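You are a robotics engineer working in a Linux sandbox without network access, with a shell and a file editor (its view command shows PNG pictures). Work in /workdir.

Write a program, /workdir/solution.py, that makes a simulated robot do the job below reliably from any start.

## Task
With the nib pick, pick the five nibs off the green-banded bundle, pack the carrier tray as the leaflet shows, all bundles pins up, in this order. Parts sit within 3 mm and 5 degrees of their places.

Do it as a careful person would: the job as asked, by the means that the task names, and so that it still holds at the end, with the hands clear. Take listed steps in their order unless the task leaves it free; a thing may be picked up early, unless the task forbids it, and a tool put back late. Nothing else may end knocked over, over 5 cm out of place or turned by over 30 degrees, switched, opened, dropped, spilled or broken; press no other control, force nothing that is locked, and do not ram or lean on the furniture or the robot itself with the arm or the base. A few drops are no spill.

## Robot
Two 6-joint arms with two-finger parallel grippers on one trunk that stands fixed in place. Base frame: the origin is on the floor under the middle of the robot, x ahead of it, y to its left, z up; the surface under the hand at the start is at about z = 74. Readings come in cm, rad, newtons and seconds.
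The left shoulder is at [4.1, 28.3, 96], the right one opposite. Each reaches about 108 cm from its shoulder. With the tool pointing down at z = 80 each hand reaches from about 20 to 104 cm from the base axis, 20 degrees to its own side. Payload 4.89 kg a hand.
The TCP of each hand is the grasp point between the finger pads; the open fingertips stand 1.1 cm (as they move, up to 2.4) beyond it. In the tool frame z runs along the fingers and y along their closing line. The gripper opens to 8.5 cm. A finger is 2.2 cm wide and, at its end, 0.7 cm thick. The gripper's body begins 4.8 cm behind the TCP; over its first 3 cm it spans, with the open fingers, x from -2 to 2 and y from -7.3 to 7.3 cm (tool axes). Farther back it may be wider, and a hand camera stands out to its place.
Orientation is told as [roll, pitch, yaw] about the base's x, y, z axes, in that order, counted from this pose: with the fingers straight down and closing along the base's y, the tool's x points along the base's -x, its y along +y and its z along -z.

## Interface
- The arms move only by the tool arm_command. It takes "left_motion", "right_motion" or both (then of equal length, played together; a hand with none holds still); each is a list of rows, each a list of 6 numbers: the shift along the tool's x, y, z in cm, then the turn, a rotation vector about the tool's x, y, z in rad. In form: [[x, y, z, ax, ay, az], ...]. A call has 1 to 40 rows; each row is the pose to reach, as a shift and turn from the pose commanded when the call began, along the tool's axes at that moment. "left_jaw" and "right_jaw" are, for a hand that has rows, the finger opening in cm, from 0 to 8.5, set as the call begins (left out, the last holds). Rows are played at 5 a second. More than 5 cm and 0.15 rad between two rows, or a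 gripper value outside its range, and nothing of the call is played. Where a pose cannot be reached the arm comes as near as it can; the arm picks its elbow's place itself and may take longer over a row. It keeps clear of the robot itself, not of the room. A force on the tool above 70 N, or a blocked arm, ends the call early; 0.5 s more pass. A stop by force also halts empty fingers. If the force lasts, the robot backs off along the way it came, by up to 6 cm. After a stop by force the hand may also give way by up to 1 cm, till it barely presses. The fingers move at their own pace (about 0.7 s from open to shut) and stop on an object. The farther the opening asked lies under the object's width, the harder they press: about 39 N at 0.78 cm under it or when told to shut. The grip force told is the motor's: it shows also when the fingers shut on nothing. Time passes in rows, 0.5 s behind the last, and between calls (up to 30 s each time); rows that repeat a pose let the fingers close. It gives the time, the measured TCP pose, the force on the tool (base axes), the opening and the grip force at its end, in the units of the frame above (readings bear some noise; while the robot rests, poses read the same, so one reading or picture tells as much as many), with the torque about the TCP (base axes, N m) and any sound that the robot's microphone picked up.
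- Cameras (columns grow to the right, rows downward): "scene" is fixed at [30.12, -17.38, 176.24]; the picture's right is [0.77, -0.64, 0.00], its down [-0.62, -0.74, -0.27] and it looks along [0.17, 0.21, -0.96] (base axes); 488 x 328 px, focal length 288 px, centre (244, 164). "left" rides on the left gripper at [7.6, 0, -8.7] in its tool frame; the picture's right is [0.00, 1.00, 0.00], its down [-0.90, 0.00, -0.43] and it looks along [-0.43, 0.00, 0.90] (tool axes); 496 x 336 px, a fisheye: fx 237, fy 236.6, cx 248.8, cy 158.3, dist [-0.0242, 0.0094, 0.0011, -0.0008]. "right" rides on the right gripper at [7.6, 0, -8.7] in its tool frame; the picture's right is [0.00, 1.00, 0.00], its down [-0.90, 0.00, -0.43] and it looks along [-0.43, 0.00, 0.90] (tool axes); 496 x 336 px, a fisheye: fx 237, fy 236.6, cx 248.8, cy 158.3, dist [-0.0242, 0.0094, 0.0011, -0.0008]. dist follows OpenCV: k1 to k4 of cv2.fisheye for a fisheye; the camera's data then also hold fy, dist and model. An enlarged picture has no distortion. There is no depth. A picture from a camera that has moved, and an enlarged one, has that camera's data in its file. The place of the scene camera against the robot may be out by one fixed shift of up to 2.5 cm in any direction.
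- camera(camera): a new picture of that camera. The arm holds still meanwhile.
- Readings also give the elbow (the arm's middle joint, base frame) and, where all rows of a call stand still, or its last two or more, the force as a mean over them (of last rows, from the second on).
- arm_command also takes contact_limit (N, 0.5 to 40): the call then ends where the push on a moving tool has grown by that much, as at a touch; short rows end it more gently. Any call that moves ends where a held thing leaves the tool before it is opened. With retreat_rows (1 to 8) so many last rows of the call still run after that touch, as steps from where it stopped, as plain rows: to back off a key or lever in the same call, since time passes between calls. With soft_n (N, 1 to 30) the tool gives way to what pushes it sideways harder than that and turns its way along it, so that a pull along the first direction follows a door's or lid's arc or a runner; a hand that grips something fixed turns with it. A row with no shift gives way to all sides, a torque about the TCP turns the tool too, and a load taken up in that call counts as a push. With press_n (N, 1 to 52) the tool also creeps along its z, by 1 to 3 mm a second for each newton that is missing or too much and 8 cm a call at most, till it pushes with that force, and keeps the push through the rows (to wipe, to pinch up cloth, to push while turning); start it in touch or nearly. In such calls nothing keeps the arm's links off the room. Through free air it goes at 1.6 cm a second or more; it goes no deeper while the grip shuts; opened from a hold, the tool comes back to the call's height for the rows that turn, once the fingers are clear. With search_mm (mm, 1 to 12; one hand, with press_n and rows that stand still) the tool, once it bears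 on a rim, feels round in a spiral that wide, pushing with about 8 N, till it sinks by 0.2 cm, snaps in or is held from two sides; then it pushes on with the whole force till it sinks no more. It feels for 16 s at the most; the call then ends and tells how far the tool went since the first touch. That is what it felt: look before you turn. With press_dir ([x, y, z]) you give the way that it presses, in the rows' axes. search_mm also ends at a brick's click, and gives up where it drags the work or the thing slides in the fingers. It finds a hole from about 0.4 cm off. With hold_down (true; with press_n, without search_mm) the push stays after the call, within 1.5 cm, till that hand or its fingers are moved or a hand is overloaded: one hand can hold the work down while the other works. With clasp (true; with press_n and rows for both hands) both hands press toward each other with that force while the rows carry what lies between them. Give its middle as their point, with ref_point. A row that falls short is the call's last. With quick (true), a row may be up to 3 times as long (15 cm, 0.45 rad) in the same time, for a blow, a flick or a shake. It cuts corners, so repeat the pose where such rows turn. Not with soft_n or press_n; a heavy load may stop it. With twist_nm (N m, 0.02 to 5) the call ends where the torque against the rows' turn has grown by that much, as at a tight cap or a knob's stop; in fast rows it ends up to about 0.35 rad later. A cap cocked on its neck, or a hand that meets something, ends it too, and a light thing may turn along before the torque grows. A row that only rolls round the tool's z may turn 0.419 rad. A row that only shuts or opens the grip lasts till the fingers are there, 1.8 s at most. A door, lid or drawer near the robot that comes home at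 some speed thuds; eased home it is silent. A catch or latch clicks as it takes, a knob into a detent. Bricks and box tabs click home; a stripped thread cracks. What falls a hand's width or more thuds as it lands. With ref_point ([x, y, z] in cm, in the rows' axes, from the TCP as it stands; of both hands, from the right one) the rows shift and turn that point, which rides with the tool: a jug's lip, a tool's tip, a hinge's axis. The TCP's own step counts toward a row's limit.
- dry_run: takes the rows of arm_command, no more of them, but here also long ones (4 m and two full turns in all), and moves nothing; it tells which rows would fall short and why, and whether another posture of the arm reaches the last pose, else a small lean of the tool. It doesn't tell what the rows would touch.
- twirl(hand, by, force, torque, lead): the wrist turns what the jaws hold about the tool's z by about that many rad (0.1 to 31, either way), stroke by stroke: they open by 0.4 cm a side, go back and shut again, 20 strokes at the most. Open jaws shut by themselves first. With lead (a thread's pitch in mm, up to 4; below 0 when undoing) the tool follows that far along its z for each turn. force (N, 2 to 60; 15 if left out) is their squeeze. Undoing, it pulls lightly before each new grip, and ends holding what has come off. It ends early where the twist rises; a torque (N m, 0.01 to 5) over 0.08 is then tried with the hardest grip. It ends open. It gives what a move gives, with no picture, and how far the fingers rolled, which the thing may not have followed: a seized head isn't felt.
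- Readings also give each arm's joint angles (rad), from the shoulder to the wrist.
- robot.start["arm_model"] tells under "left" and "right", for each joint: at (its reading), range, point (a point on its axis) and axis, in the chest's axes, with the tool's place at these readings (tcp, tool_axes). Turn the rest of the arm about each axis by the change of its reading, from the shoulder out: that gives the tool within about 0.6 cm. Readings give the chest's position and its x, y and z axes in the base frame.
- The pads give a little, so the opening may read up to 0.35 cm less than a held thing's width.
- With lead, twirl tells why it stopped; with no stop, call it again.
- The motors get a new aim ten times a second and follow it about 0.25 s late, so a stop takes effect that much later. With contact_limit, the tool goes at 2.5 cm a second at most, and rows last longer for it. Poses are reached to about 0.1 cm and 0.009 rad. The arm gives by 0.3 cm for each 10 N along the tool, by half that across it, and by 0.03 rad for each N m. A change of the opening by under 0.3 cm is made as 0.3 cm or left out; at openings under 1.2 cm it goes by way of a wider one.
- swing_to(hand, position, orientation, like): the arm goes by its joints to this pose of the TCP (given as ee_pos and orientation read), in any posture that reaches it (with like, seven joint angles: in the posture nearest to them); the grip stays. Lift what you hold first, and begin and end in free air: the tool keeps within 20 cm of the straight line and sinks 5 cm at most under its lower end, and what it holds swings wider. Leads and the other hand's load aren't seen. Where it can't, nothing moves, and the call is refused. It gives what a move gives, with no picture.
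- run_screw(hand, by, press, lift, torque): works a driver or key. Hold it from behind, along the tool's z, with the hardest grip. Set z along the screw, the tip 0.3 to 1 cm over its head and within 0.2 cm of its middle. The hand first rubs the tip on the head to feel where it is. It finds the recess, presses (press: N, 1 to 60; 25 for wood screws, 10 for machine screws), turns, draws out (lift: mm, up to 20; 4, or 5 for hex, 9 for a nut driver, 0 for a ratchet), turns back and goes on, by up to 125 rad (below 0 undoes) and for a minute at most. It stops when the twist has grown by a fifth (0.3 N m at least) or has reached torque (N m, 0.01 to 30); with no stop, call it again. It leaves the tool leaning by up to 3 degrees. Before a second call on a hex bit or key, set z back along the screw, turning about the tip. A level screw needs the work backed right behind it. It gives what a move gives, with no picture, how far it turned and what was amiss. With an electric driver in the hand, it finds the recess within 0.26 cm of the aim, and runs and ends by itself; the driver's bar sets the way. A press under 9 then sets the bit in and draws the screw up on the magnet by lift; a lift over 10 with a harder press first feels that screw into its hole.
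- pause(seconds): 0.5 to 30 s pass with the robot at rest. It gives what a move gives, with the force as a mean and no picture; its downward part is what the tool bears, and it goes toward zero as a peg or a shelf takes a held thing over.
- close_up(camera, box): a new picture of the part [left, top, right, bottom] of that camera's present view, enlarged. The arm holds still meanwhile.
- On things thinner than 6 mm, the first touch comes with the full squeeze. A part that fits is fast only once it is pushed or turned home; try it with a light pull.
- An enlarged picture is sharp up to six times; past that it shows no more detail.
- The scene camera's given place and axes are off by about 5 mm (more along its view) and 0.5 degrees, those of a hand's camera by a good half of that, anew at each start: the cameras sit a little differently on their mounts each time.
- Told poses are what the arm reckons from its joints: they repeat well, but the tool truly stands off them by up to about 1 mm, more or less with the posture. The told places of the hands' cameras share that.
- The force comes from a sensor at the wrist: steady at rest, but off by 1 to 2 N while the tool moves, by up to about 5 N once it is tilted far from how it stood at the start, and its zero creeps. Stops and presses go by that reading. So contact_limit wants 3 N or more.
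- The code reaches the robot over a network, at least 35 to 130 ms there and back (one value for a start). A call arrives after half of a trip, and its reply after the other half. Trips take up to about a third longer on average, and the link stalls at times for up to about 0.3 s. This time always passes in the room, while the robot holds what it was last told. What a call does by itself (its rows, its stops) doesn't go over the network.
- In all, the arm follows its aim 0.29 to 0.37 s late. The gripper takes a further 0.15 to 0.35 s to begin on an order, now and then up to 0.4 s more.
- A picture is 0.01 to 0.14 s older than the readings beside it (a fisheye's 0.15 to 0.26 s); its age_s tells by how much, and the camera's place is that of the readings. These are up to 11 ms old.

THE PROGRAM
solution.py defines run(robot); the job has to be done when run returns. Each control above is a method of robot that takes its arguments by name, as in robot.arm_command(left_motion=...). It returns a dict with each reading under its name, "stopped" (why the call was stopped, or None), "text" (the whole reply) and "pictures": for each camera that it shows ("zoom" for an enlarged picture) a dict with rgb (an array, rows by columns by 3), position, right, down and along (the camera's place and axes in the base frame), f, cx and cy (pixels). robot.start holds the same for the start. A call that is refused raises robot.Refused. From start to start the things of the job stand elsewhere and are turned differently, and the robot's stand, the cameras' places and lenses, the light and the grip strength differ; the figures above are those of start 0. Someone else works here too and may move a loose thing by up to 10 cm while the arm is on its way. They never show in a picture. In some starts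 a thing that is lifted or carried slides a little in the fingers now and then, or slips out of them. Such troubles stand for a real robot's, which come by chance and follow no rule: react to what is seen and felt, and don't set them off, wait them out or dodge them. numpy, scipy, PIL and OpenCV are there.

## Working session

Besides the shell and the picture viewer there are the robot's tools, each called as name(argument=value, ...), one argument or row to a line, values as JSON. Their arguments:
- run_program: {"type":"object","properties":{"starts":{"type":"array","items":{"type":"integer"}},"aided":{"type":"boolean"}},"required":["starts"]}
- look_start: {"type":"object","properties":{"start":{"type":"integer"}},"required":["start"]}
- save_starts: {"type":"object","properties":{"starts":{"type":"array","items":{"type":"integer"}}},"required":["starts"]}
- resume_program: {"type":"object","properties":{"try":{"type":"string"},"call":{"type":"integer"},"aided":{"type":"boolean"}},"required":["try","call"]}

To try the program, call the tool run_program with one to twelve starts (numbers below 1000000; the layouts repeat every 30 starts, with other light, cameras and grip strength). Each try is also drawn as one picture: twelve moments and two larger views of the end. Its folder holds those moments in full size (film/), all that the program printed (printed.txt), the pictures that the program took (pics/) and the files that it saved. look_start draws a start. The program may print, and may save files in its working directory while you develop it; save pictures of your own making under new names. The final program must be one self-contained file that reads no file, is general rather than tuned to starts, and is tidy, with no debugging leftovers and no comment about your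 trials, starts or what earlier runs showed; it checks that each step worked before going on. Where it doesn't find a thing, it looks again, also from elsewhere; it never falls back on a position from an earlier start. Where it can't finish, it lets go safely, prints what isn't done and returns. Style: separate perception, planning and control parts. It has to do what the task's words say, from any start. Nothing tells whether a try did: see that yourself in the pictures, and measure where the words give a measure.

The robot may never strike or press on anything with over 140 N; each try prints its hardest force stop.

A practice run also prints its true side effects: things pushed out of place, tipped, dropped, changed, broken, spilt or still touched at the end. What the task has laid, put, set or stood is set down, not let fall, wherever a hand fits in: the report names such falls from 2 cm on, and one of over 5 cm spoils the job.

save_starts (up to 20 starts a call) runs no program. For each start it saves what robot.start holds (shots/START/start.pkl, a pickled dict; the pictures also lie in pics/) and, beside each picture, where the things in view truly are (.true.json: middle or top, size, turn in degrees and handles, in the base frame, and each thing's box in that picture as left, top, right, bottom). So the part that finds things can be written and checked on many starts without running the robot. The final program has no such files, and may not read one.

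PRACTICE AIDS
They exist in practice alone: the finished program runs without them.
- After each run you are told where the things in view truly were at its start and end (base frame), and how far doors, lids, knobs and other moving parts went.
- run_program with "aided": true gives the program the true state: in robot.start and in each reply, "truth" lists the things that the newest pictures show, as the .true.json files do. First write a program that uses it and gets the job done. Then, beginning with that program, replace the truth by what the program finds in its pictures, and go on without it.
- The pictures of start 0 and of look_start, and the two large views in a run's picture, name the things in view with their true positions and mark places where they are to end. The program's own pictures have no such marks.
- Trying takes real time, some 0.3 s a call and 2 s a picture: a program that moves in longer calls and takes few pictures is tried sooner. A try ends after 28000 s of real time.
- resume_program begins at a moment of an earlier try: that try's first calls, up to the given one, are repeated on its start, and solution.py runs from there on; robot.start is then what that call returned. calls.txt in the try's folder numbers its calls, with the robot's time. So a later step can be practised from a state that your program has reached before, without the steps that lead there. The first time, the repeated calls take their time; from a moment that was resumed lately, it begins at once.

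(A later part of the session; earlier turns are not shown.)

```bash
cd /workdir && ls && ls src tmp runs && wc -l src/*.py
```

```text
base.py
exp.sh
pics
runs
shots
solution.py
src
start0
tmp
runs:
002_start1
004_start0
005_start0
006_start0
007_start0
008_start0
009_start0
010_start0
011_start0
012_start15
012_start19
012_start2
012_start20
012_start29
012_start4
012_start5
012_start6

src:
a_geom.py
b_kin.py
b_parts.py
c_view.py
d_fit.py
e_blue.py
m_ctl.py

tmp:
a.png
b.png
cal0.py
e1.py
e2.py
e3.py
e4.py
exp_head.py
lib.py
mont.py
   88 src/a_geom.py
   67 src/b_kin.py
   42 src/b_parts.py
   82 src/c_view.py
  105 src/d_fit.py
   92 src/e_blue.py
  120 src/m_ctl.py
  596 total
```

```bash
cd /workdir && cat src/a_geom.py src/b_kin.py src/b_parts.py src/c_view.py
```

```text
import itertools
import numpy as np
import cv2
from scipy import ndimage
from scipy.optimize import least_squares
from scipy.spatial.transform import Rotation

HANDS = ("left", "right")
OTHER = {"left": "right", "right": "left"}
SIDE = {"left": 1.0, "right": -1.0}
UP = np.array([0.0, 0.0, 1.0])
TOOL_DOWN = np.diag([-1.0, 1.0, -1.0])
CAMERA_AT = np.array([7.6, 0.0, -8.7])
CAMERA_AXIS = np.array([-0.43, 0.0, 0.903])


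# ---------------------------------------------------------------- geometry

def unit(v):
    v = np.asarray(v, float)
    return v / np.linalg.norm(v)


def turn(vector):
    return Rotation.from_rotvec(vector).as_matrix()


def turn_vector(matrix):
    return Rotation.from_matrix(matrix).as_rotvec()


def about_z(angle):
    return turn([0.0, 0.0, angle])


def heading(angle):
    return np.array([np.cos(angle), np.sin(angle), 0.0])


def bearing(v):
    return float(np.arctan2(v[1], v[0]))


def wrap(angle, period=2 * np.pi):
    return (angle + period / 2) % period - period / 2


class Pose:
    """A rigid frame: origin p and axes R (as columns)."""

    def __init__(self, p=(0.0, 0.0, 0.0), R=None):
        self.p = np.array(p, float)
        self.R = np.eye(3) if R is None else np.array(R, float)

    def __matmul__(self, other):
        return Pose(self.p + self.R @ other.p, self.R @ other.R)

    def __call__(self, points):
        return np.asarray(points, float) @ self.R.T + self.p

    def inverse(self):
        return Pose(-self.R.T @ self.p, self.R.T)

    def local(self, points):
        return (np.asarray(points, float) - self.p) @ self.R

    def shifted(self, shift):
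        return Pose(self.p + shift, self.R)

    def nudged(self, twist):
        """The frame after a shift and a turn along its own axes."""
        return self @ Pose(twist[:3], turn(twist[3:]))

    def twist_to(self, other):
        step = self.inverse() @ other
        return np.r_[step.p, turn_vector(step.R)]

    def blend(self, other, share):
        return self.nudged(self.twist_to(other) * share)

    @property
    def yaw(self):
        return bearing(self.R[:, 0])


def tool_axes(yaw, pitch=0.0):
    """Tool pointing down, camera looking toward `yaw`; pitch > 0 swings the fingers that way."""
    return about_z(yaw) @ turn([0.0, -pitch, 0.0]) @ TOOL_DOWN


# -------------------------------------------------------------- kinematics

class ArmModel:
    """Forward and inverse kinematics of one arm, from the model that the robot tells."""

    USED = [0, 1, 3, 4, 5, 6]

    def __init__(self, model, chest):
        pick = lambda key: np.array(model[key], float)[self.USED]
        self.home, self.limits = pick("at"), pick("range")
        self.points, self.axes = pick("point") + chest, pick("axis")
        self.tool = Pose(np.array(model["tcp"]) + chest,
                         Rotation.from_matrix(np.array(model["tool_axes"]).T).as_matrix())

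    def chain(self, q):
        """The tool's pose, and the points and axes of the joints."""
        R, t = np.eye(3), np.zeros(3)
        points, axes = [], []
        for point, axis, step in zip(self.points, self.axes, turn(self.axes * (q - self.home)[:, None])):
            points.append(R @ point + t)
            axes.append(R @ axis)
            t = t + R @ (point - step @ point)
            R = R @ step
        return Pose(t, R) @ self.tool, np.array(points), np.array(axes)

    def solve(self, goal, seed, rounds=25):
        """Joint angles near `seed` that reach `goal`, or None."""
        q = np.array(seed, float)
        for _ in range(rounds):
            tool, points, axes = self.chain(q)
            miss = np.r_[(goal.p - tool.p) / 30, turn_vector(goal.R @ tool.R.T)]
            if np.abs(miss).max() < 1e-3:
                return q
            J = np.vstack([np.cross(axes, tool.p - points).T / 30, axes.T])
            step = np.linalg.solve(J.T @ J + 1e-4 * np.eye(6), J.T @ miss)
            q += step / max(1.0, np.abs(step).max() / 0.5)
            q[2] = max(q[2], 0.05)
        return None

    def margin(self, q):
        """How far, in rad, a posture stays from joint limits, a straight elbow and a flat wrist."""
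        return min((q - self.limits[:, 0]).min(), (self.limits[:, 1] - q).min(),
                   q[2] - 0.22, q[4] - 0.25, np.pi - 0.25 - q[4])

    def posture(self, goal):
        """The working posture (elbow up, wrist unflipped) for a tool pose, or None."""
        wrist = goal.p - 24.2 * goal.R[:, 2] - self.points[0]
        reach = np.hypot(wrist[0], wrist[1])
        if reach > 96:
            return None
        seed = np.array([0.0, 0.4, 1.5, 1.9, np.pi / 2, 0.0])
        plain = self.chain(seed)[0]
        seed[0] = wrap(bearing(wrist) - bearing(plain.p - self.points[0])) * self.axes[0, 2]
        plain, _, axes = self.chain(seed)
        roll = Rotation.from_matrix(plain.R.T @ goal.R).as_quat()
        seed[5] = wrap(2 * np.arctan2(roll[2], roll[3])) * np.sign(axes[5] @ plain.R[:, 2])
        q = self.solve(goal, seed)
        if q is not None:
            q[5] = wrap(q[5])
        return q

    def ease(self, goal):
        """The posture's margin for a tool pose; negative where it is out of reach."""
        q = self.posture(goal)
        return -1.0 if q is None else self.margin(q)


# ------------------------------------------------------------------- shapes

def box(half_x, half_y, low, high, x=0.0, y=0.0):
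    return np.array([[x + sx * half_x, y + sy * half_y, z]
                     for z in (low, high) for sx in (-1, 1) for sy in (-1, 1)])


def ring(radius, z, count=24):
    angles = np.arange(count) * 2 * np.pi / count
    return np.column_stack([radius * np.cos(angles), radius * np.sin(angles), np.full(count, z)])


def cylinder(radius, low, high):
    return np.vstack([ring(radius, low), ring(radius, high)])


def rounded(half_x, half_y, radius, z):
    return np.vstack([ring(radius, z, 16) + [sx * (half_x - radius), sy * (half_y - radius), 0]
                      for sx in (-1, 1) for sy in (-1, 1)])


def fingertip(gap):
    """How far the fingertips stand beyond the TCP at an opening."""
    return -3.29 + np.sqrt(32.5 - (gap / 2 - 0.6) ** 2)


def gripper_solids(gap):
    """Fingers, links and palm as convex solids in the tool frame."""
    half, tip, knuckle = gap / 2, fingertip(gap), 6.3 + gap / 7.5
    finger = [(half, tip), (half + 0.7, tip), (half + 1.25, tip - 0.7), (half + 1.25, tip - 4.1), (half, tip - 4.1)]
    links = [(half - 0.05, tip - 3.9), (half + 3.1, tip - 4.3), (knuckle, -6.5), (knuckle, -9.3), (0.2, -8.0)]
    palm = [(0, -4.8), (2.0, -4.9), (4.1, -8.0), (0, -9.5)]
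    return [np.array([[x, side * y, z] for y, z in profile for x in (-depth, depth)])
            for profile, depth in ((finger, 1.1), (links, 1.9), (palm, 2.0)) for side in (-1, 1)]


TRAY_PARTS = [box(7.95, 7.95, 0, 2.85), box(8.4, 8.4, 2.85, 3.23), box(7.86, 7.86, 3.23, 4.35)]
TRAY_FLOOR, TRAY_RIM, TRAY_LEDGE, CELL = 0.4, 4.35, 3.23, 5.0
BIN_HALF, BIN_RIM, BIN_FLOOR = np.array([9.55, 13.08]), 2.2, 0.3
BIN_PARTS = [np.vstack([rounded(*BIN_HALF, 3.0, 1.69), rounded(*BIN_HALF - 0.2, 2.8, BIN_RIM)])]


# ------------------------------------------------------ perception: pictures

class View:
    """An enlarged picture with the place of the camera that took it."""

    def __init__(self, picture, correction=np.zeros(6)):
        self.rgb = np.asarray(picture["rgb"]).astype(np.float32)
        self.told = camera_pose(picture)
        self.eye = self.told.nudged(correction)
        self.focal = float(picture["f"])
        self.centre = np.array([picture["cx"], picture["cy"]]) - 0.5
        self.size = np.array(self.rgb.shape[1::-1])
        self.blocked = np.zeros(self.rgb.shape[:2], bool)

    def project(self, points, eye=None):
        q = (eye or self.eye).local(points)
        return self.centre + self.focal * q[..., :2] / np.maximum(q[..., 2:], 0.1)

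    def rays(self, pixels):
        q = (np.asarray(pixels, float) - self.centre) / self.focal
        rays = np.concatenate([q, np.ones_like(q[..., :1])], axis=-1) @ self.eye.R.T
        return rays / np.linalg.norm(rays, axis=-1, keepdims=True)

    def on_plane(self, pixels, point, normal=UP):
        rays = self.rays(pixels)
        return self.eye.p + rays * ((np.asarray(point) - self.eye.p) @ normal / (rays @ normal))[..., None]

    def at_height(self, pixels, z):
        return self.on_plane(pixels, UP * z)

    def scale(self, point):
        """Pixels per cm at a point."""
        return self.focal / self.eye.local(point)[..., 2]

    def sample(self, pixels, image=None):
        image = self.rgb if image is None else image
        pixels = np.asarray(pixels, np.float32)
        flat = pixels.reshape(-1, 2)
        padded = np.vstack([flat, np.zeros((-len(flat) % 512 + 512, 2), np.float32)]).reshape(-1, 512, 2)
        values = cv2.remap(image, padded, None, cv2.INTER_LINEAR, borderMode=cv2.BORDER_REPLICATE)
        return values.reshape((-1,) + image.shape[2:])[:len(flat)].reshape(pixels.shape[:-1] + image.shape[2:])

    def silhouette(self, solids, margin=0.0):
        """The pixels that the convex solids cover, grown by `margin` pixels."""
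        mask = np.zeros(self.rgb.shape[:2], np.uint8)
        for solid in solids:
            corners = np.clip(self.project(solid), -20000, 20000).round().astype(np.int32)
            cv2.fillConvexPoly(mask, cv2.convexHull(corners), 1)
        if margin < 1 or not mask.any():
            return mask > 0
        return cv2.distanceTransform(1 - mask, cv2.DIST_L2, 3) <= margin

    def shows(self, pixels, hidden=None, border=3):
        """Which pixels lie in the picture and are hidden neither by the gripper nor by `hidden`."""
        inside = np.all((pixels >= border) & (pixels <= self.size - 1 - border), axis=-1)
        column, row = np.moveaxis(np.clip(pixels, 0, self.size - 1).round().astype(int), -1, 0)
        return inside & ~(self.blocked if hidden is None else self.blocked | hidden)[row, column]


def camera_pose(picture):
    axes = np.column_stack([picture["right"], picture["down"], picture["along"]])
    return Pose(picture["position"], Rotation.from_matrix(axes).as_matrix())


def triangulate(views, pixels):
    """The point nearest to the sight lines through the given pixels."""
    A, b = np.zeros((3, 3)), np.zeros(3)
    for view, pixel in zip(views, pixels):
        ray = view.rays(pixel)
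        across = np.eye(3) - np.outer(ray, ray)
        A, b = A + across, b + across @ view.eye.p
    return np.linalg.solve(A, b)


def blueness(rgb):
    return (rgb[..., 2] - np.maximum(rgb[..., 0], 0.6 * rgb[..., 1])) / (rgb[..., 2] + rgb[..., 0] + 20)


def blue_excess(rgb):
    return rgb[..., 2] - rgb[..., 0]
```

```bash
cd /workdir && cat src/d_fit.py src/e_blue.py src/m_ctl.py; cat exp.sh tmp/exp_head.py tmp/lib.py
```

```text
# ------------------------------------------------ perception: outline fitting

def hull_of(pixels):
    return cv2.convexHull(pixels.astype(np.float32), returnPoints=False)[:, 0]


def hull_normals(corners):
    along = np.roll(corners, -1, axis=0) - corners
    normals = np.column_stack([along[:, 1], -along[:, 0]]) / np.maximum(np.linalg.norm(along, axis=1), 1e-9)[:, None]
    return normals * np.sign(np.sum(normals * (corners - corners.mean(axis=0))))


def covered(view, pixels, solids, margin):
    """Which pixels lie within `margin` pixels of the picture of any of the convex solids."""
    hit = np.zeros(len(pixels), bool)
    for solid in solids:
        corners = view.project(solid)
        corners = corners[hull_of(corners)]
        normals = hull_normals(corners)
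        hit |= (pixels @ normals.T - np.sum(corners * normals, axis=1)).max(axis=1) < margin
    return hit


def outline(view, pose, parts, spacing=5.0):
    """Points (in the thing's frame) on the outline of its convex parts, with outward normals in the picture."""
    points, normals = [], []
    for index, part in enumerate(parts):
        pixels = view.project(pose(part))
        order = hull_of(pixels)
        lengths = np.linalg.norm(np.roll(pixels[order], -1, axis=0) - pixels[order], axis=1)
        ends = np.cumsum(lengths)
        places = np.arange(spacing / 2, min(ends[-1], 6000), spacing)
        side = np.searchsorted(ends, places)
        share = (1 - (ends[side] - places) / lengths[side])[:, None]
        found = part[order[side]] * (1 - share) + part[np.roll(order, -1)[side]] * share
        others = [pose(p) for i, p in enumerate(parts) if i != index]
        free = ~covered(view, view.project(pose(found)), others, 1.0)
        points.append(found[free])
        normals.append(hull_normals(pixels[order])[side][free])
    return np.vstack(points), np.vstack(normals)


def profiles(view, image, pixels, normals, reach):
    """Values of `image` along each normal, in half-pixel steps, smoothed along the edge."""
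    steps = np.arange(-reach - 3, reach + 3.1, 0.5)
    tangents = normals[:, ::-1] * [1, -1]
    lines = pixels[:, None] + steps[None, :, None] * normals[:, None]
    return steps, np.mean([view.sample(lines + k * tangents[:, None], image) for k in (-2, -1, 0, 1, 2)], axis=0)


def pick_peaks(steps, response, reach, least, share):
    """Per row, the place of the last peak that is at least `least` and `share` of the highest."""
    before, here, after = response[:, :-2], response[:, 1:-1], response[:, 2:]
    peaks = (here > before) & (here >= after) & (here > least) & (np.abs(steps[1:-1]) <= reach)
    peaks &= here >= share * np.where(peaks, here, 0).max(axis=1, keepdims=True)
    index = peaks.shape[1] - 1 - np.argmax(peaks[:, ::-1], axis=1)
    a, b, c = (v[np.arange(len(index)), index] for v in (before, here, after))
    return steps[index + 1] + 0.25 * (a - c) / np.minimum(a - 2 * b + c, -1e-6), peaks.any(axis=1)


class Edges:
    """Where a picture shows the edges that belong to given points of a model."""

    def __init__(self, view, pose, points, normals, image, reach, least, hidden=None, share=0.35, ridge=0.0):
        pixels = view.project(pose(points))
        usable = view.shows(pixels, hidden) & view.shows(pixels + normals * (2 + reach / 2), hidden)
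        self.view, self.tried = view, int(usable.sum())
        self.points, self.normals, self.pixels = points[usable], normals[usable], pixels[usable]
        if self.tried:
            steps, values = profiles(view, image, self.pixels, self.normals, reach + 2 * ridge)
            if ridge:
                response = ndimage.gaussian_filter1d(values, 2 * ridge, axis=1, order=2, mode="nearest") * -(2 * ridge) ** 2
            else:
                response = ndimage.gaussian_filter1d(values, 2.0, axis=1, order=1, mode="nearest") * -5
            offsets, found = pick_peaks(steps, response, reach, least, share)
            self.pixels = (self.pixels + offsets[:, None] * self.normals)[found]
            self.points, self.normals = self.points[found], self.normals[found]

    def misses(self, pose, eye=None):
        return np.sum((self.view.project(pose(self.points), eye) - self.pixels) * self.normals, axis=1)


def fit_pose(pose, measure, freedoms, reaches, slack=1.0):
    """Moves a pose till its model lies on the edges that `measure(pose, reach)` finds.

    `freedoms` are rows of shift and turn in the thing's own axes, each scaled to what is plausible.
    Gives the pose and the share of the model's points that found their edge.
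    """
    freedoms = np.asarray(freedoms, float)
    for reach in reaches:
        edges = measure(pose, reach)
        if sum(len(e.points) for e in edges) < 12:
            return pose, 0.0
        misses = lambda x: np.concatenate([e.misses(pose.nudged(x @ freedoms)) for e in edges] + [0.3 * x])
        result = least_squares(misses, np.zeros(len(freedoms)), loss="cauchy", f_scale=slack * max(0.5, reach / 5))
        pose = pose.nudged(result.x @ freedoms)
    good = np.sum(np.abs(result.fun[:-len(freedoms)]) < 1.2 * slack)
    return pose, float(good / max(sum(e.tried for e in edges), 30))


def free(x=0.0, y=0.0, z=0.0, roll=0.0, pitch=0.0, yaw=0.0):
    scales = np.diag([x, y, z, roll, pitch, yaw])
    return scales[scales.any(axis=1)]


# ------------------------------------------------- perception: tray and bins

class TopMap:
    """Pictures projected onto a level plane."""

    def __init__(self, views, z, centre, half, step):
        self.z, self.step = z, step
        self.corner = np.asarray(centre[:2]) - half
        counts = (2 * np.broadcast_to(half, 2) / step).astype(int)
        self.points = self.point(np.moveaxis(np.indices(counts), 0, -1))
        self.rgb = np.zeros((*counts, 3), np.float32)
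        steepness = np.zeros(counts)
        for view in views:
            pixels = view.project(self.points)
            sight = view.eye.p - self.points
            steep = sight[..., 2] / np.linalg.norm(sight, axis=-1) * view.shows(pixels)
            better = steep > steepness
            self.rgb[better], steepness[better] = view.sample(pixels)[better], steep[better]
        self.seen = steepness > 0

    def point(self, cell):
        flat = self.corner + np.asarray(cell) * self.step
        return np.concatenate([flat, np.full_like(flat[..., :1], self.z)], axis=-1)

    def stencil(self, radius, yaw):
        """Coordinates of a square patch of cells, along and across a direction."""
        count = int(radius / self.step)
        x, y = (np.indices((2 * count + 1,) * 2) - count) * self.step
        return x * np.cos(yaw) + y * np.sin(yaw), y * np.cos(yaw) - x * np.sin(yaw)

    def mean_under(self, values, stencil, least_seen=0.5):
        """For each cell, the mean of the seen values under a stencil centred there; NaN if too little is seen."""
        kernel = (stencil / stencil.sum()).astype(np.float32)
        total, seen = (cv2.filter2D(np.float32(v), -1, kernel, borderType=cv2.BORDER_CONSTANT)
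                       for v in (values * self.seen, self.seen))
        return np.where(seen > least_seen, total / np.maximum(seen, 1e-3), np.nan)

    def best_places(self, scores, yaws, least, apart, count):
        """The best-scoring places, as level poses with their scores, from one score map per yaw."""
        scores = np.nan_to_num(np.array(scores), nan=-9.0)
        best, places = scores.max(axis=0), []
        while len(places) < count and best.max() > least:
            cell = np.unravel_index(best.argmax(), best.shape)
            yaw = yaws[scores[:, cell[0], cell[1]].argmax()]
            places.append((Pose(self.points[cell], about_z(yaw)), float(best[cell])))
            best[np.linalg.norm(self.points - self.points[cell], axis=-1) < apart] = -9.0
        return places


def blue_frames(top, half, period, count):
    """Places where a blue rectangular rim of the given half sizes has no blue round it."""
    blue = blueness(top.rgb) > 0.25
    yaws, scores = np.arange(0, period, np.radians(6)), []
    for yaw in yaws:
        along, across = top.stencil(np.hypot(*half) + 4, yaw)
        beyond = np.maximum(np.abs(along) - half[0], np.abs(across) - half[1])
        scores.append(top.mean_under(blue, (beyond > -1.5) & (beyond < -0.2))
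                      - top.mean_under(blue, (beyond > 0.5) & (beyond < 2.2), 0.4))
    return top.best_places(scores, yaws, 0.4, 6.0, count)


def blue_edges(view, pose, parts, reach, hidden=None):
    return Edges(view, pose, *outline(view, pose, parts), blue_excess(view.rgb), reach, 14, hidden)


def fit_blue(view, pose, parts, freedoms, doubt, hidden=None):
    """Fits the outline of a blue thing that is known within `doubt` cm."""
    widest = doubt * view.scale(pose.p)
    reaches = [r for r in (40, 24, 14, 8) if r < 1.5 * widest] + [5, 3]
    return fit_pose(pose, lambda p, reach: [blue_edges(view, p, parts, reach, hidden)], freedoms, reaches)


def calibrate(views, tray, correction):
    """How a hand camera truly sits, and the tray's pose, from several views of the tray."""
    loose = free(x=1, y=1, z=1, yaw=0.1)
    spread = np.array([0.4, 0.4, 0.5, 0.008, 0.008, 0.008])
    for reach in (6, 3):
        edges = []
        for view in views:
            view.eye = view.told.nudged(correction)
            own, _ = fit_blue(view, tray, TRAY_PARTS, free(1, 1, 1, 0.02, 0.02, 0.1), 1.2 if reach > 3 else 0.3)
            edges.append(blue_edges(view, own, TRAY_PARTS, 3))
        def misses(x):
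            pose = tray.nudged(x[6:] @ loose)
            return np.concatenate([e.misses(pose, e.view.told.nudged(x[:6] * spread)) for e in edges] + [x[:6]])
        result = least_squares(misses, np.r_[correction / spread, np.zeros(4)], loss="soft_l1", f_scale=0.5)
        correction, tray = result.x[:6] * spread, tray.nudged(result.x[6:] @ loose)
    errors = [np.median(np.abs(e.misses(tray, e.view.told.nudged(correction)))) / e.view.scale(tray.p)
              if len(e.points) > 30 else np.inf for e in edges]
    return correction, tray, np.array(errors)


# ----------------------------------------------------------------- control

class Trouble(Exception):
    """A step did not work."""


class Hand:
    """One arm with its gripper and camera; takes poses in the base frame."""

    ROW_CM, ROW_RAD, ROWS = 4.5, 0.14, 40

    def __init__(self, robot, name):
        self.robot, self.name = robot, name
        start = robot.start
        self.model = ArmModel(start["arm_model"][name], np.array(start["chest position"], float))
        self.correction = np.zeros(6)
        self.mounts = []
        self.note(start)
        self.aim = self.pose
        self.jaw = 8.5
        self.lens = start["pictures"].get(name) or robot.camera(camera=name)["pictures"][name]
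        self.mounts.append(self.pose.inverse() @ camera_pose(self.lens))

    def note(self, reply):
        get = lambda key: np.array(reply[f"{self.name}_{key}"], float)
        self.pose = Pose(get("ee_pos"), Rotation.from_euler("xyz", get("orientation")).as_matrix() @ TOOL_DOWN)
        self.q = get("joint angles")[ArmModel.USED]
        self.force, self.torque = get("force"), get("torque")
        self.gap, self.grip = float(get("finger_gap")), float(get("finger_force"))
        self.reply = reply

    def play(self, poses, jaw=None, touching=False, **options):
        """Goes through the poses, one per row; tells why it was stopped, or None."""
        poses = list(poses)
        while poses:
            rows = []
            for pose in poses[:self.ROWS]:
                row = self.aim.twist_to(pose)
                if rows and np.linalg.norm(row[3:]) > 2.0:
                    break
                rows.append([float(v) for v in row])
            orders = {f"{self.name}_motion": rows}
            if jaw is not None and jaw != self.jaw:
                self.jaw = orders[f"{self.name}_jaw"] = float(jaw)
            reply = self.robot.arm_command(**orders, **options)
            self.note(reply)
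            self.aim, poses = poses[len(rows) - 1], poses[len(rows):]
            miss = self.aim.twist_to(self.pose)
            astray = np.linalg.norm(miss[:3]) > 0.3 or np.linalg.norm(miss[3:]) > 0.02
            if reply["stopped"] or (astray and not touching):
                if DEBUG: print('STOP', self.name, reply['stopped'], miss.round(3), [l for l in reply['text'].split('\n') if not l.startswith(('left_','right_','chest','t:'))])
                self.aim = self.pose
                return reply["stopped"] or "fell short"
        return None

    def line(self, goal, step=ROW_CM, start=None):
        start = start or self.aim
        twist = start.twist_to(goal)
        count = max(1, int(np.ceil(max(np.linalg.norm(twist[:3]) / step, np.linalg.norm(twist[3:]) / self.ROW_RAD))))
        return [start.blend(goal, (i + 1) / count) for i in range(count)]

    def move(self, goal, step=ROW_CM, rest=0, **options):
        return self.play(self.line(goal, step) + [goal] * rest, **options)

    def shift(self, by, **options):
        return self.move(self.aim.shifted(np.asarray(by, float)), **options)

    def set_jaw(self, opening, rows=5):
        return self.play([self.aim] * rows, jaw=opening, touching=True)

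    def sweep(self, goal):
        """Poses along a straight way to `goal`, turning the way that the joints allow."""
        there = self.model.posture(goal)
        if there is None:
            raise Trouble(f"the {self.name} hand cannot reach {goal.p.round(1)}")
        start = self.aim
        first = start.R @ self.model.chain(self.q)[0].R.T
        last = goal.R @ self.model.chain(there)[0].R.T
        def at(share):
            fix = turn(turn_vector(first) * (1 - share) + turn_vector(last) * share)
            return Pose(start.p + (goal.p - start.p) * share, fix @ self.model.chain(self.q + (there - self.q) * share)[0].R)
        count = max(1, int(np.ceil(np.linalg.norm(goal.p - start.p) / self.ROW_CM)))
        while True:
            poses = [at(i / count) for i in range(count + 1)]
            worst = max(np.linalg.norm(a.twist_to(b)[3:]) for a, b in zip(poses, poses[1:]))
            if worst <= 0.125:
                return poses[1:]
            count = max(count + 1, int(count * worst / 0.125))

    def fly(self, goal, **options):
        return self.play(self.sweep(goal) + [goal] * 2, **options)

    def mount(self):
        """The told place of the camera on the tool."""
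        return Pose(np.mean([m.p for m in self.mounts], axis=0),
                    Rotation.from_matrix([m.R for m in self.mounts]).mean().as_matrix())

    def zoom(self, point, width):
        """An enlarged picture, about `width` cm wide, round a point."""
        lens = self.lens
        sight = (self.pose @ self.mount()).nudged(self.correction).local(point)
        aside = np.hypot(*sight[:2]) + 1e-9
        centre = np.array([lens["cx"], lens["cy"]]) + lens["f"] * sight[:2] / aside * np.arctan2(aside, sight[2])
        size = np.array(lens["rgb"].shape[1::-1])
        half = np.clip(lens["f"] * np.arctan(width / 2 / np.linalg.norm(sight)), 25, size.min() / 2)
        centre = np.clip(centre, half, size - half)
        reply = self.robot.close_up(camera=self.name, box=[float(v) for v in np.r_[centre - half, centre + half]])
        view = View(reply["pictures"]["zoom"], self.correction)
        self.mounts.append(self.pose.inverse() @ view.told)
        view.tool = view.told @ self.mount().inverse()
        slack = 0.1 if self.correction.any() else 0.6
        view.blocked = view.silhouette(map(view.tool, gripper_solids(self.gap)), view.focal * slack / 11)
        return view


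def viewpoint(target, distance, axes):
    """The tool pose from which the hand camera has `target` in the middle of its picture."""
    return Pose(np.asarray(target) - axes @ (CAMERA_AT + CAMERA_AXIS * distance), axes)
#!/bin/sh
# usage: exp.sh file  -> solution.py = library + experiment
cd /workdir; cat src/[a-y]_*.py tmp/exp_head.py $1 > solution.py; python3 -c "import ast;ast.parse(open('solution.py').read())"

DEBUG=True
import pickle
np.set_printoptions(precision=3,suppress=True,linewidth=170)
CAL0={'left':np.array([.1386,-.1768,-.2161,.0057,-.0104,-.0022]),'right':np.array([.0398,-.0779,-.5435,-.0007,-.0057,-.0026])}
def keep(v,name):
    d=dict(v.__dict__); d['rgb']=v.rgb.astype(np.uint8); d['told']=(v.told.p,v.told.R); d['eye']=(v.eye.p,v.eye.R); d['tool']=(v.tool.p,v.tool.R); d['blocked']=np.packbits(v.blocked)
    pickle.dump(d,open(name+'.pkl','wb')); return v
def hands0(robot):
    H=[Hand(robot,h) for h in HANDS]
    for h in H: h.correction=CAL0[h.name]
    return H
import glob,pickle,sys
sys.path.insert(0,'/workdir/tmp')
for _f in sorted(glob.glob('/workdir/src/[a-y]_*.py')): exec(compile(open(_f).read(),_f,'exec'))
np.set_printoptions(precision=3,suppress=True,linewidth=170)
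def start(s): return pickle.load(open(f'/workdir/shots/{s}/start.pkl','rb'))
def models(s=0):
    d=start(s); return {h:ArmModel(d['arm_model'][h],np.array(d['chest position'])) for h in HANDS}
import builtins
DEBUG=True
def load(name):
    d=pickle.load(open(name if name.endswith('.pkl') else name+'.pkl','rb')); v=View.__new__(View); v.__dict__.update(d)
    v.rgb=d['rgb'].astype(np.float32); v.told=Pose(*d['told']); v.eye=Pose(*d['eye']); v.focal=float(np.ravel(v.focal)[0])
    v.blocked=np.unpackbits(d['blocked']).reshape(v.rgb.shape[:2])>0 if 'blocked' in d else np.zeros(v.rgb.shape[:2],bool)
    if 'tool' in d: v.tool=Pose(*d['tool'])
    return v
def rectify(v,o,ex,ey,rx,ry,s,grid=1.0,gain=1.0):
    """plane picture with grid; x right, y down"""
    xs=np.arange(rx[0],rx[1],1/s); ys=np.arange(ry[0],ry[1],1/s)
    X,Y=np.meshgrid(xs,ys); P=np.asarray(o,float)+X[...,None]*np.asarray(ex,float)+Y[...,None]*np.asarray(ey,float)
    uv=v.project(P); im=v.sample(uv); im[~v.shows(uv,border=0)]//=3
    im=np.ascontiguousarray((255*np.clip(im/255,0,1)**(1/gain))[...,::-1]).astype(np.uint8)
    if grid:
        ov=im.copy()
        for g in np.arange(np.ceil(rx[0]/grid)*grid,rx[1],grid):
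            c=int(round((g-rx[0])*s)); ov[:,c:c+1]=(0,255,0); cv2.putText(im,f'{g:g}',(c+1,10),0,.35,(0,255,255),1)
        for g in np.arange(np.ceil(ry[0]/grid)*grid,ry[1],grid):
            c=int(round((g-ry[0])*s)); ov[c:c+1]=(0,255,0); cv2.putText(im,f'{g:g}',(1,c-1),0,.35,(0,255,255),1)
        m=(ov!=im).any(2)&(ov==(0,255,0)).all(2); im[m]=(im[m]*.65+ov[m]*.35).astype(np.uint8)
    return im
from mont import mont
CAL0={'left':np.array([.1386,-.1768,-.2161,.0057,-.0104,-.0022]),'right':np.array([.0398,-.0779,-.5435,-.0007,-.0057,-.0026])}
def oldv(n,h): return View(pickle.load(open(n+'.pkl','rb')),CAL0[h])
def draw(v,pts=(),edges=(),s=1):
    im=cv2.resize(np.ascontiguousarray(v.rgb[...,::-1]).astype(np.uint8),None,fx=s,fy=s,interpolation=cv2.INTER_CUBIC)
    for k,P in enumerate(pts):
        for u in v.project(np.atleast_2d(P)): cv2.circle(im,tuple(int(round(a)) for a in np.clip((u+.5)*s-.5,-9,9999)),1,[(0,0,255),(0,255,0),(255,0,255),(0,255,255),(255,255,0)][k%5],-1)
    for e in edges:
        for u in e.pixels: cv2.circle(im,tuple(int(round(a)) for a in (u+.5)*s-.5),1,(0,255,255),-1)
    return im
```

```bash
cd /workdir && cat tmp/e2.py tmp/e3.py tmp/e4.py tmp/mont.py; ls runs/012_start2; cat shots/2/*.true.json | head -c 3000
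```

```text
def run(robot):
    L,R=hands0(robot)
    a=np.radians(159); c=np.array([46,9,76.])
    for A in (tool_axes(a,-np.pi/4),tool_axes(a-np.pi,np.pi/4)):
        G=Pose(c+heading(a)*0.9+UP*0.8,A); print(L.model.posture(G),L.model.ease(G))
        if L.model.ease(G)>0.05: break
    B=Pose(c-heading(a)*3.4,np.column_stack([UP,np.cross(heading(a),UP),heading(a)]))
    L.fly(G.shifted(UP*10),jaw=6.5); L.move(G,step=2.5); L.set_jaw(0); print(L.gap,L.grip,L.force)
    inhand=L.pose.inverse()@B
    L.shift([0,0,12])
    P=Pose([48,-6.2-1.0,77.0],tool_axes(-np.pi/2,-np.pi/4))
    R.fly(P.shifted(UP*10),jaw=3.5); R.move(P,step=2.5); keep(R.zoom(np.array([48,-3,75.7]),10),'pg0'); R.set_jaw(0); print(R.gap,R.grip,R.force)
    keep(R.zoom(np.array([48,-3,75.7]),10),'pg1')
    tip=R.pose.local([48,0.15,75.7]); print('tip',tip)
    R.shift([0,0,10]); R.shift([0,-10,3])
    W=Pose([50,0,90],about_z(0.0)@turn([np.radians(15),0,0]))
    n=np.array([0,-.866,.5]); u=np.array([0,.5,.866])
    Bw=W@Pose([0,0,0],np.column_stack([u,np.cross(-n,u),-n]))
    GL=Bw@inhand.inverse(); print(L.model.posture(GL),L.model.ease(GL))
    L.fly(GL)
    A=W.R@P.R
    GR=Pose(W.p-A@tip-W.R[:,1]*2,A); print(R.model.posture(GR),R.model.ease(GR))
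    R.fly(GR)
    keep(R.zoom(Bw.p,6),'r0'); keep(L.zoom(Bw.p,6),'l0'); R.look(); L.look(); robot.camera(camera='scene')
    R.shift([3,0,0],rest=2); keep(R.zoom(Bw.p,6),'r1')
    R.shift([-6,0,0],rest=2); keep(R.zoom(Bw.p,6),'r2')
    R.move(GR,rest=2)
    print(repr(Bw.p),repr(Bw.R),R.pose.p)
def run(robot):
    L,R=hands0(robot)
    v=R.zoom(np.array([50,0,90.]),6)
    tipw=v.on_plane([242,389.6],R.pose([4.316,0.043,6.093]),R.pose.R@unit([1,0,-1])); tip=R.pose.local(tipw); print(tip)
    N=np.array([49.981,-0.167,88.915]); n=np.array([0,-.966,.259]); e=np.array([1.,0,0]); u=np.cross(n,e); B=np.column_stack([e,u,n])
    A=R.aim.R; f0=np.array([-1.15,1.35,.4])
    def go(p,rest=3): 
        R.play(R.line(Pose(p-A@tip,A),0.5)+[Pose(p-A@tip,A)]*rest,touching=True)
        f=(np.array(R.reply['left_force'])-f0)@B
        print((p-N)@B,(R.pose(tip)-N)@B, f,[l for l in R.reply['text'].split('\n') if not l.startswith(('left_','right_','chest','t:','right j'))])
        return f
    go(N-e*.33+n*.5)
    for d in np.arange(0,-.5,-.05): 
        if go(N-e*.33+n*d)[2]<-1.0: break
    keep(R.zoom(N,3),'s1')
    for i,s in enumerate((-.25,-.15,-.05,.05,.15,.25,.35)):
        go(N+e*s+n*d); keep(R.zoom(N,3),f't{i}')
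    go(N+e*s+n*.5); go(N+n*2+[0,0,-1]);  keep(R.zoom(np.array([50,0,90.]),6),'u')
def park(h): h.fly(Pose([42,46*SIDE[h.name],108],tool_axes(0)))
def vantage(hand,target,distance,yaw=0.0,pitch=0.0,lean=0.0,roll=0.0):
    out=bearing(np.asarray(target)-hand.model.points[0])
    for extra in np.arange(0,0.9,0.1):
        axes=turn(heading(out+np.pi/2)*-extra)@turn(heading(yaw)*lean)@tool_axes(yaw,pitch)@about_z(roll)
        for d in np.arange(distance,distance+16,2.0):
            pose=viewpoint(target,d,axes); pose=pose.shifted(axes@[-0.903,0,-0.43]*d*0.12)
            if pose.p[2]>88 and pose(CAMERA_AT)[2]>90: break
        if hand.model.ease(pose)>0.1: return pose
def run(robot):
    L,R=H=[Hand(robot,h) for h in HANDS]
    T={}
    for t in robot.start['truth']: T.setdefault(t['name'],[]).append(np.array(t['centre']))
    pickle.dump(robot.start['truth'],open('truth.pkl','wb'))
    tray=T['carrier tray'][0]; pk=T['nib pick'][0]; B=np.array(T['picked tube bundle'])
    spots={'left':dict(bin=B[B[:,1]>pk[1]].mean(0),green=T['green-banded bundle'][0],rack=np.mean(T['slotted divider'],0)),'right':dict(bin=B[B[:,1]<pk[1]].mean(0),pick=pk,hood=T['dust hood'][0])}
    for h in H:
        for i,x in enumerate((56,78)):
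            h.fly(Pose([x,22*SIDE[h.name],114],tool_axes(0)))
            keep(h.zoom(h.pose(CAMERA_AT+CAMERA_AXIS*50),200),f'{h.name}_sv{i}')
            for n,p in spots[h.name].items():
                if (n in('rack','hood'))==(i==1): keep(h.zoom(p,30),f'{h.name}_far_{n}')
        park(h)
    for h in H:
        az=bearing(tray-h.model.points[0])
        for i,k in enumerate([dict(),dict(roll=1.5),dict(roll=-1.5),dict(lean=.5),dict(lean=-.5)]):
            p=vantage(h,tray,29,yaw=az,**k)
            if p is None: print('no view',h.name,i); continue
            h.fly(p); keep(h.zoom(tray,28),f'{h.name}_cal{i}')
        for n,p in spots[h.name].items():
            h.fly(vantage(h,p,28 if n in('bin','hood','rack') else 24,pitch=-0.15)); keep(h.zoom(p,28 if n in('bin','hood','rack') else 20),f'{h.name}_near_{n}')
        park(h)
import sys,cv2,numpy as np
def mont(files,cols,out,scale=1.0,labels=None):
    ims=[cv2.imread(f) if isinstance(f,str) else f for f in files]
    ims=[cv2.resize(i,None,fx=scale,fy=scale,interpolation=cv2.INTER_CUBIC if scale>1 else cv2.INTER_AREA) for i in ims]
    h=max(i.shape[0] for i in ims);w=max(i.shape[1] for i in ims)
    rows=(len(ims)+cols-1)//cols
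    M=np.zeros((rows*h,cols*w,3),np.uint8)
    for k,i in enumerate(ims):
        M[k//cols*h:k//cols*h+i.shape[0],k%cols*w:k%cols*w+i.shape[1]]=i
        if labels: cv2.putText(M,str(labels[k]),(k%cols*w+3,k//cols*h+14),0,0.5,(0,255,255),1)
    cv2.imwrite(out,M)
if __name__=='__main__':
    fs=sys.argv[4:]
    mont(fs,int(sys.argv[2]),sys.argv[1],float(sys.argv[3]),[f[-28:] for f in fs])
calls.txt
film
film.png
left_cal0.pkl
left_cal1.pkl
left_cal2.pkl
left_cal3.pkl
left_cal4.pkl
left_far_bin.pkl
left_far_green.pkl
left_far_rack.pkl
left_near_bin.pkl
left_near_green.pkl
left_near_rack.pkl
left_sv0.pkl
left_sv1.pkl
pics
printed.txt
right_cal0.pkl
right_cal1.pkl
right_cal2.pkl
right_cal3.pkl
right_cal4.pkl
right_far_bin.pkl
right_far_hood.pkl
right_far_pick.pkl
right_near_bin.pkl
right_near_hood.pkl
right_near_pick.pkl
right_sv0.pkl
right_sv1.pkl
solution.py
truth.pklcat: 'shots/2/*.true.json': No such file or directory
```

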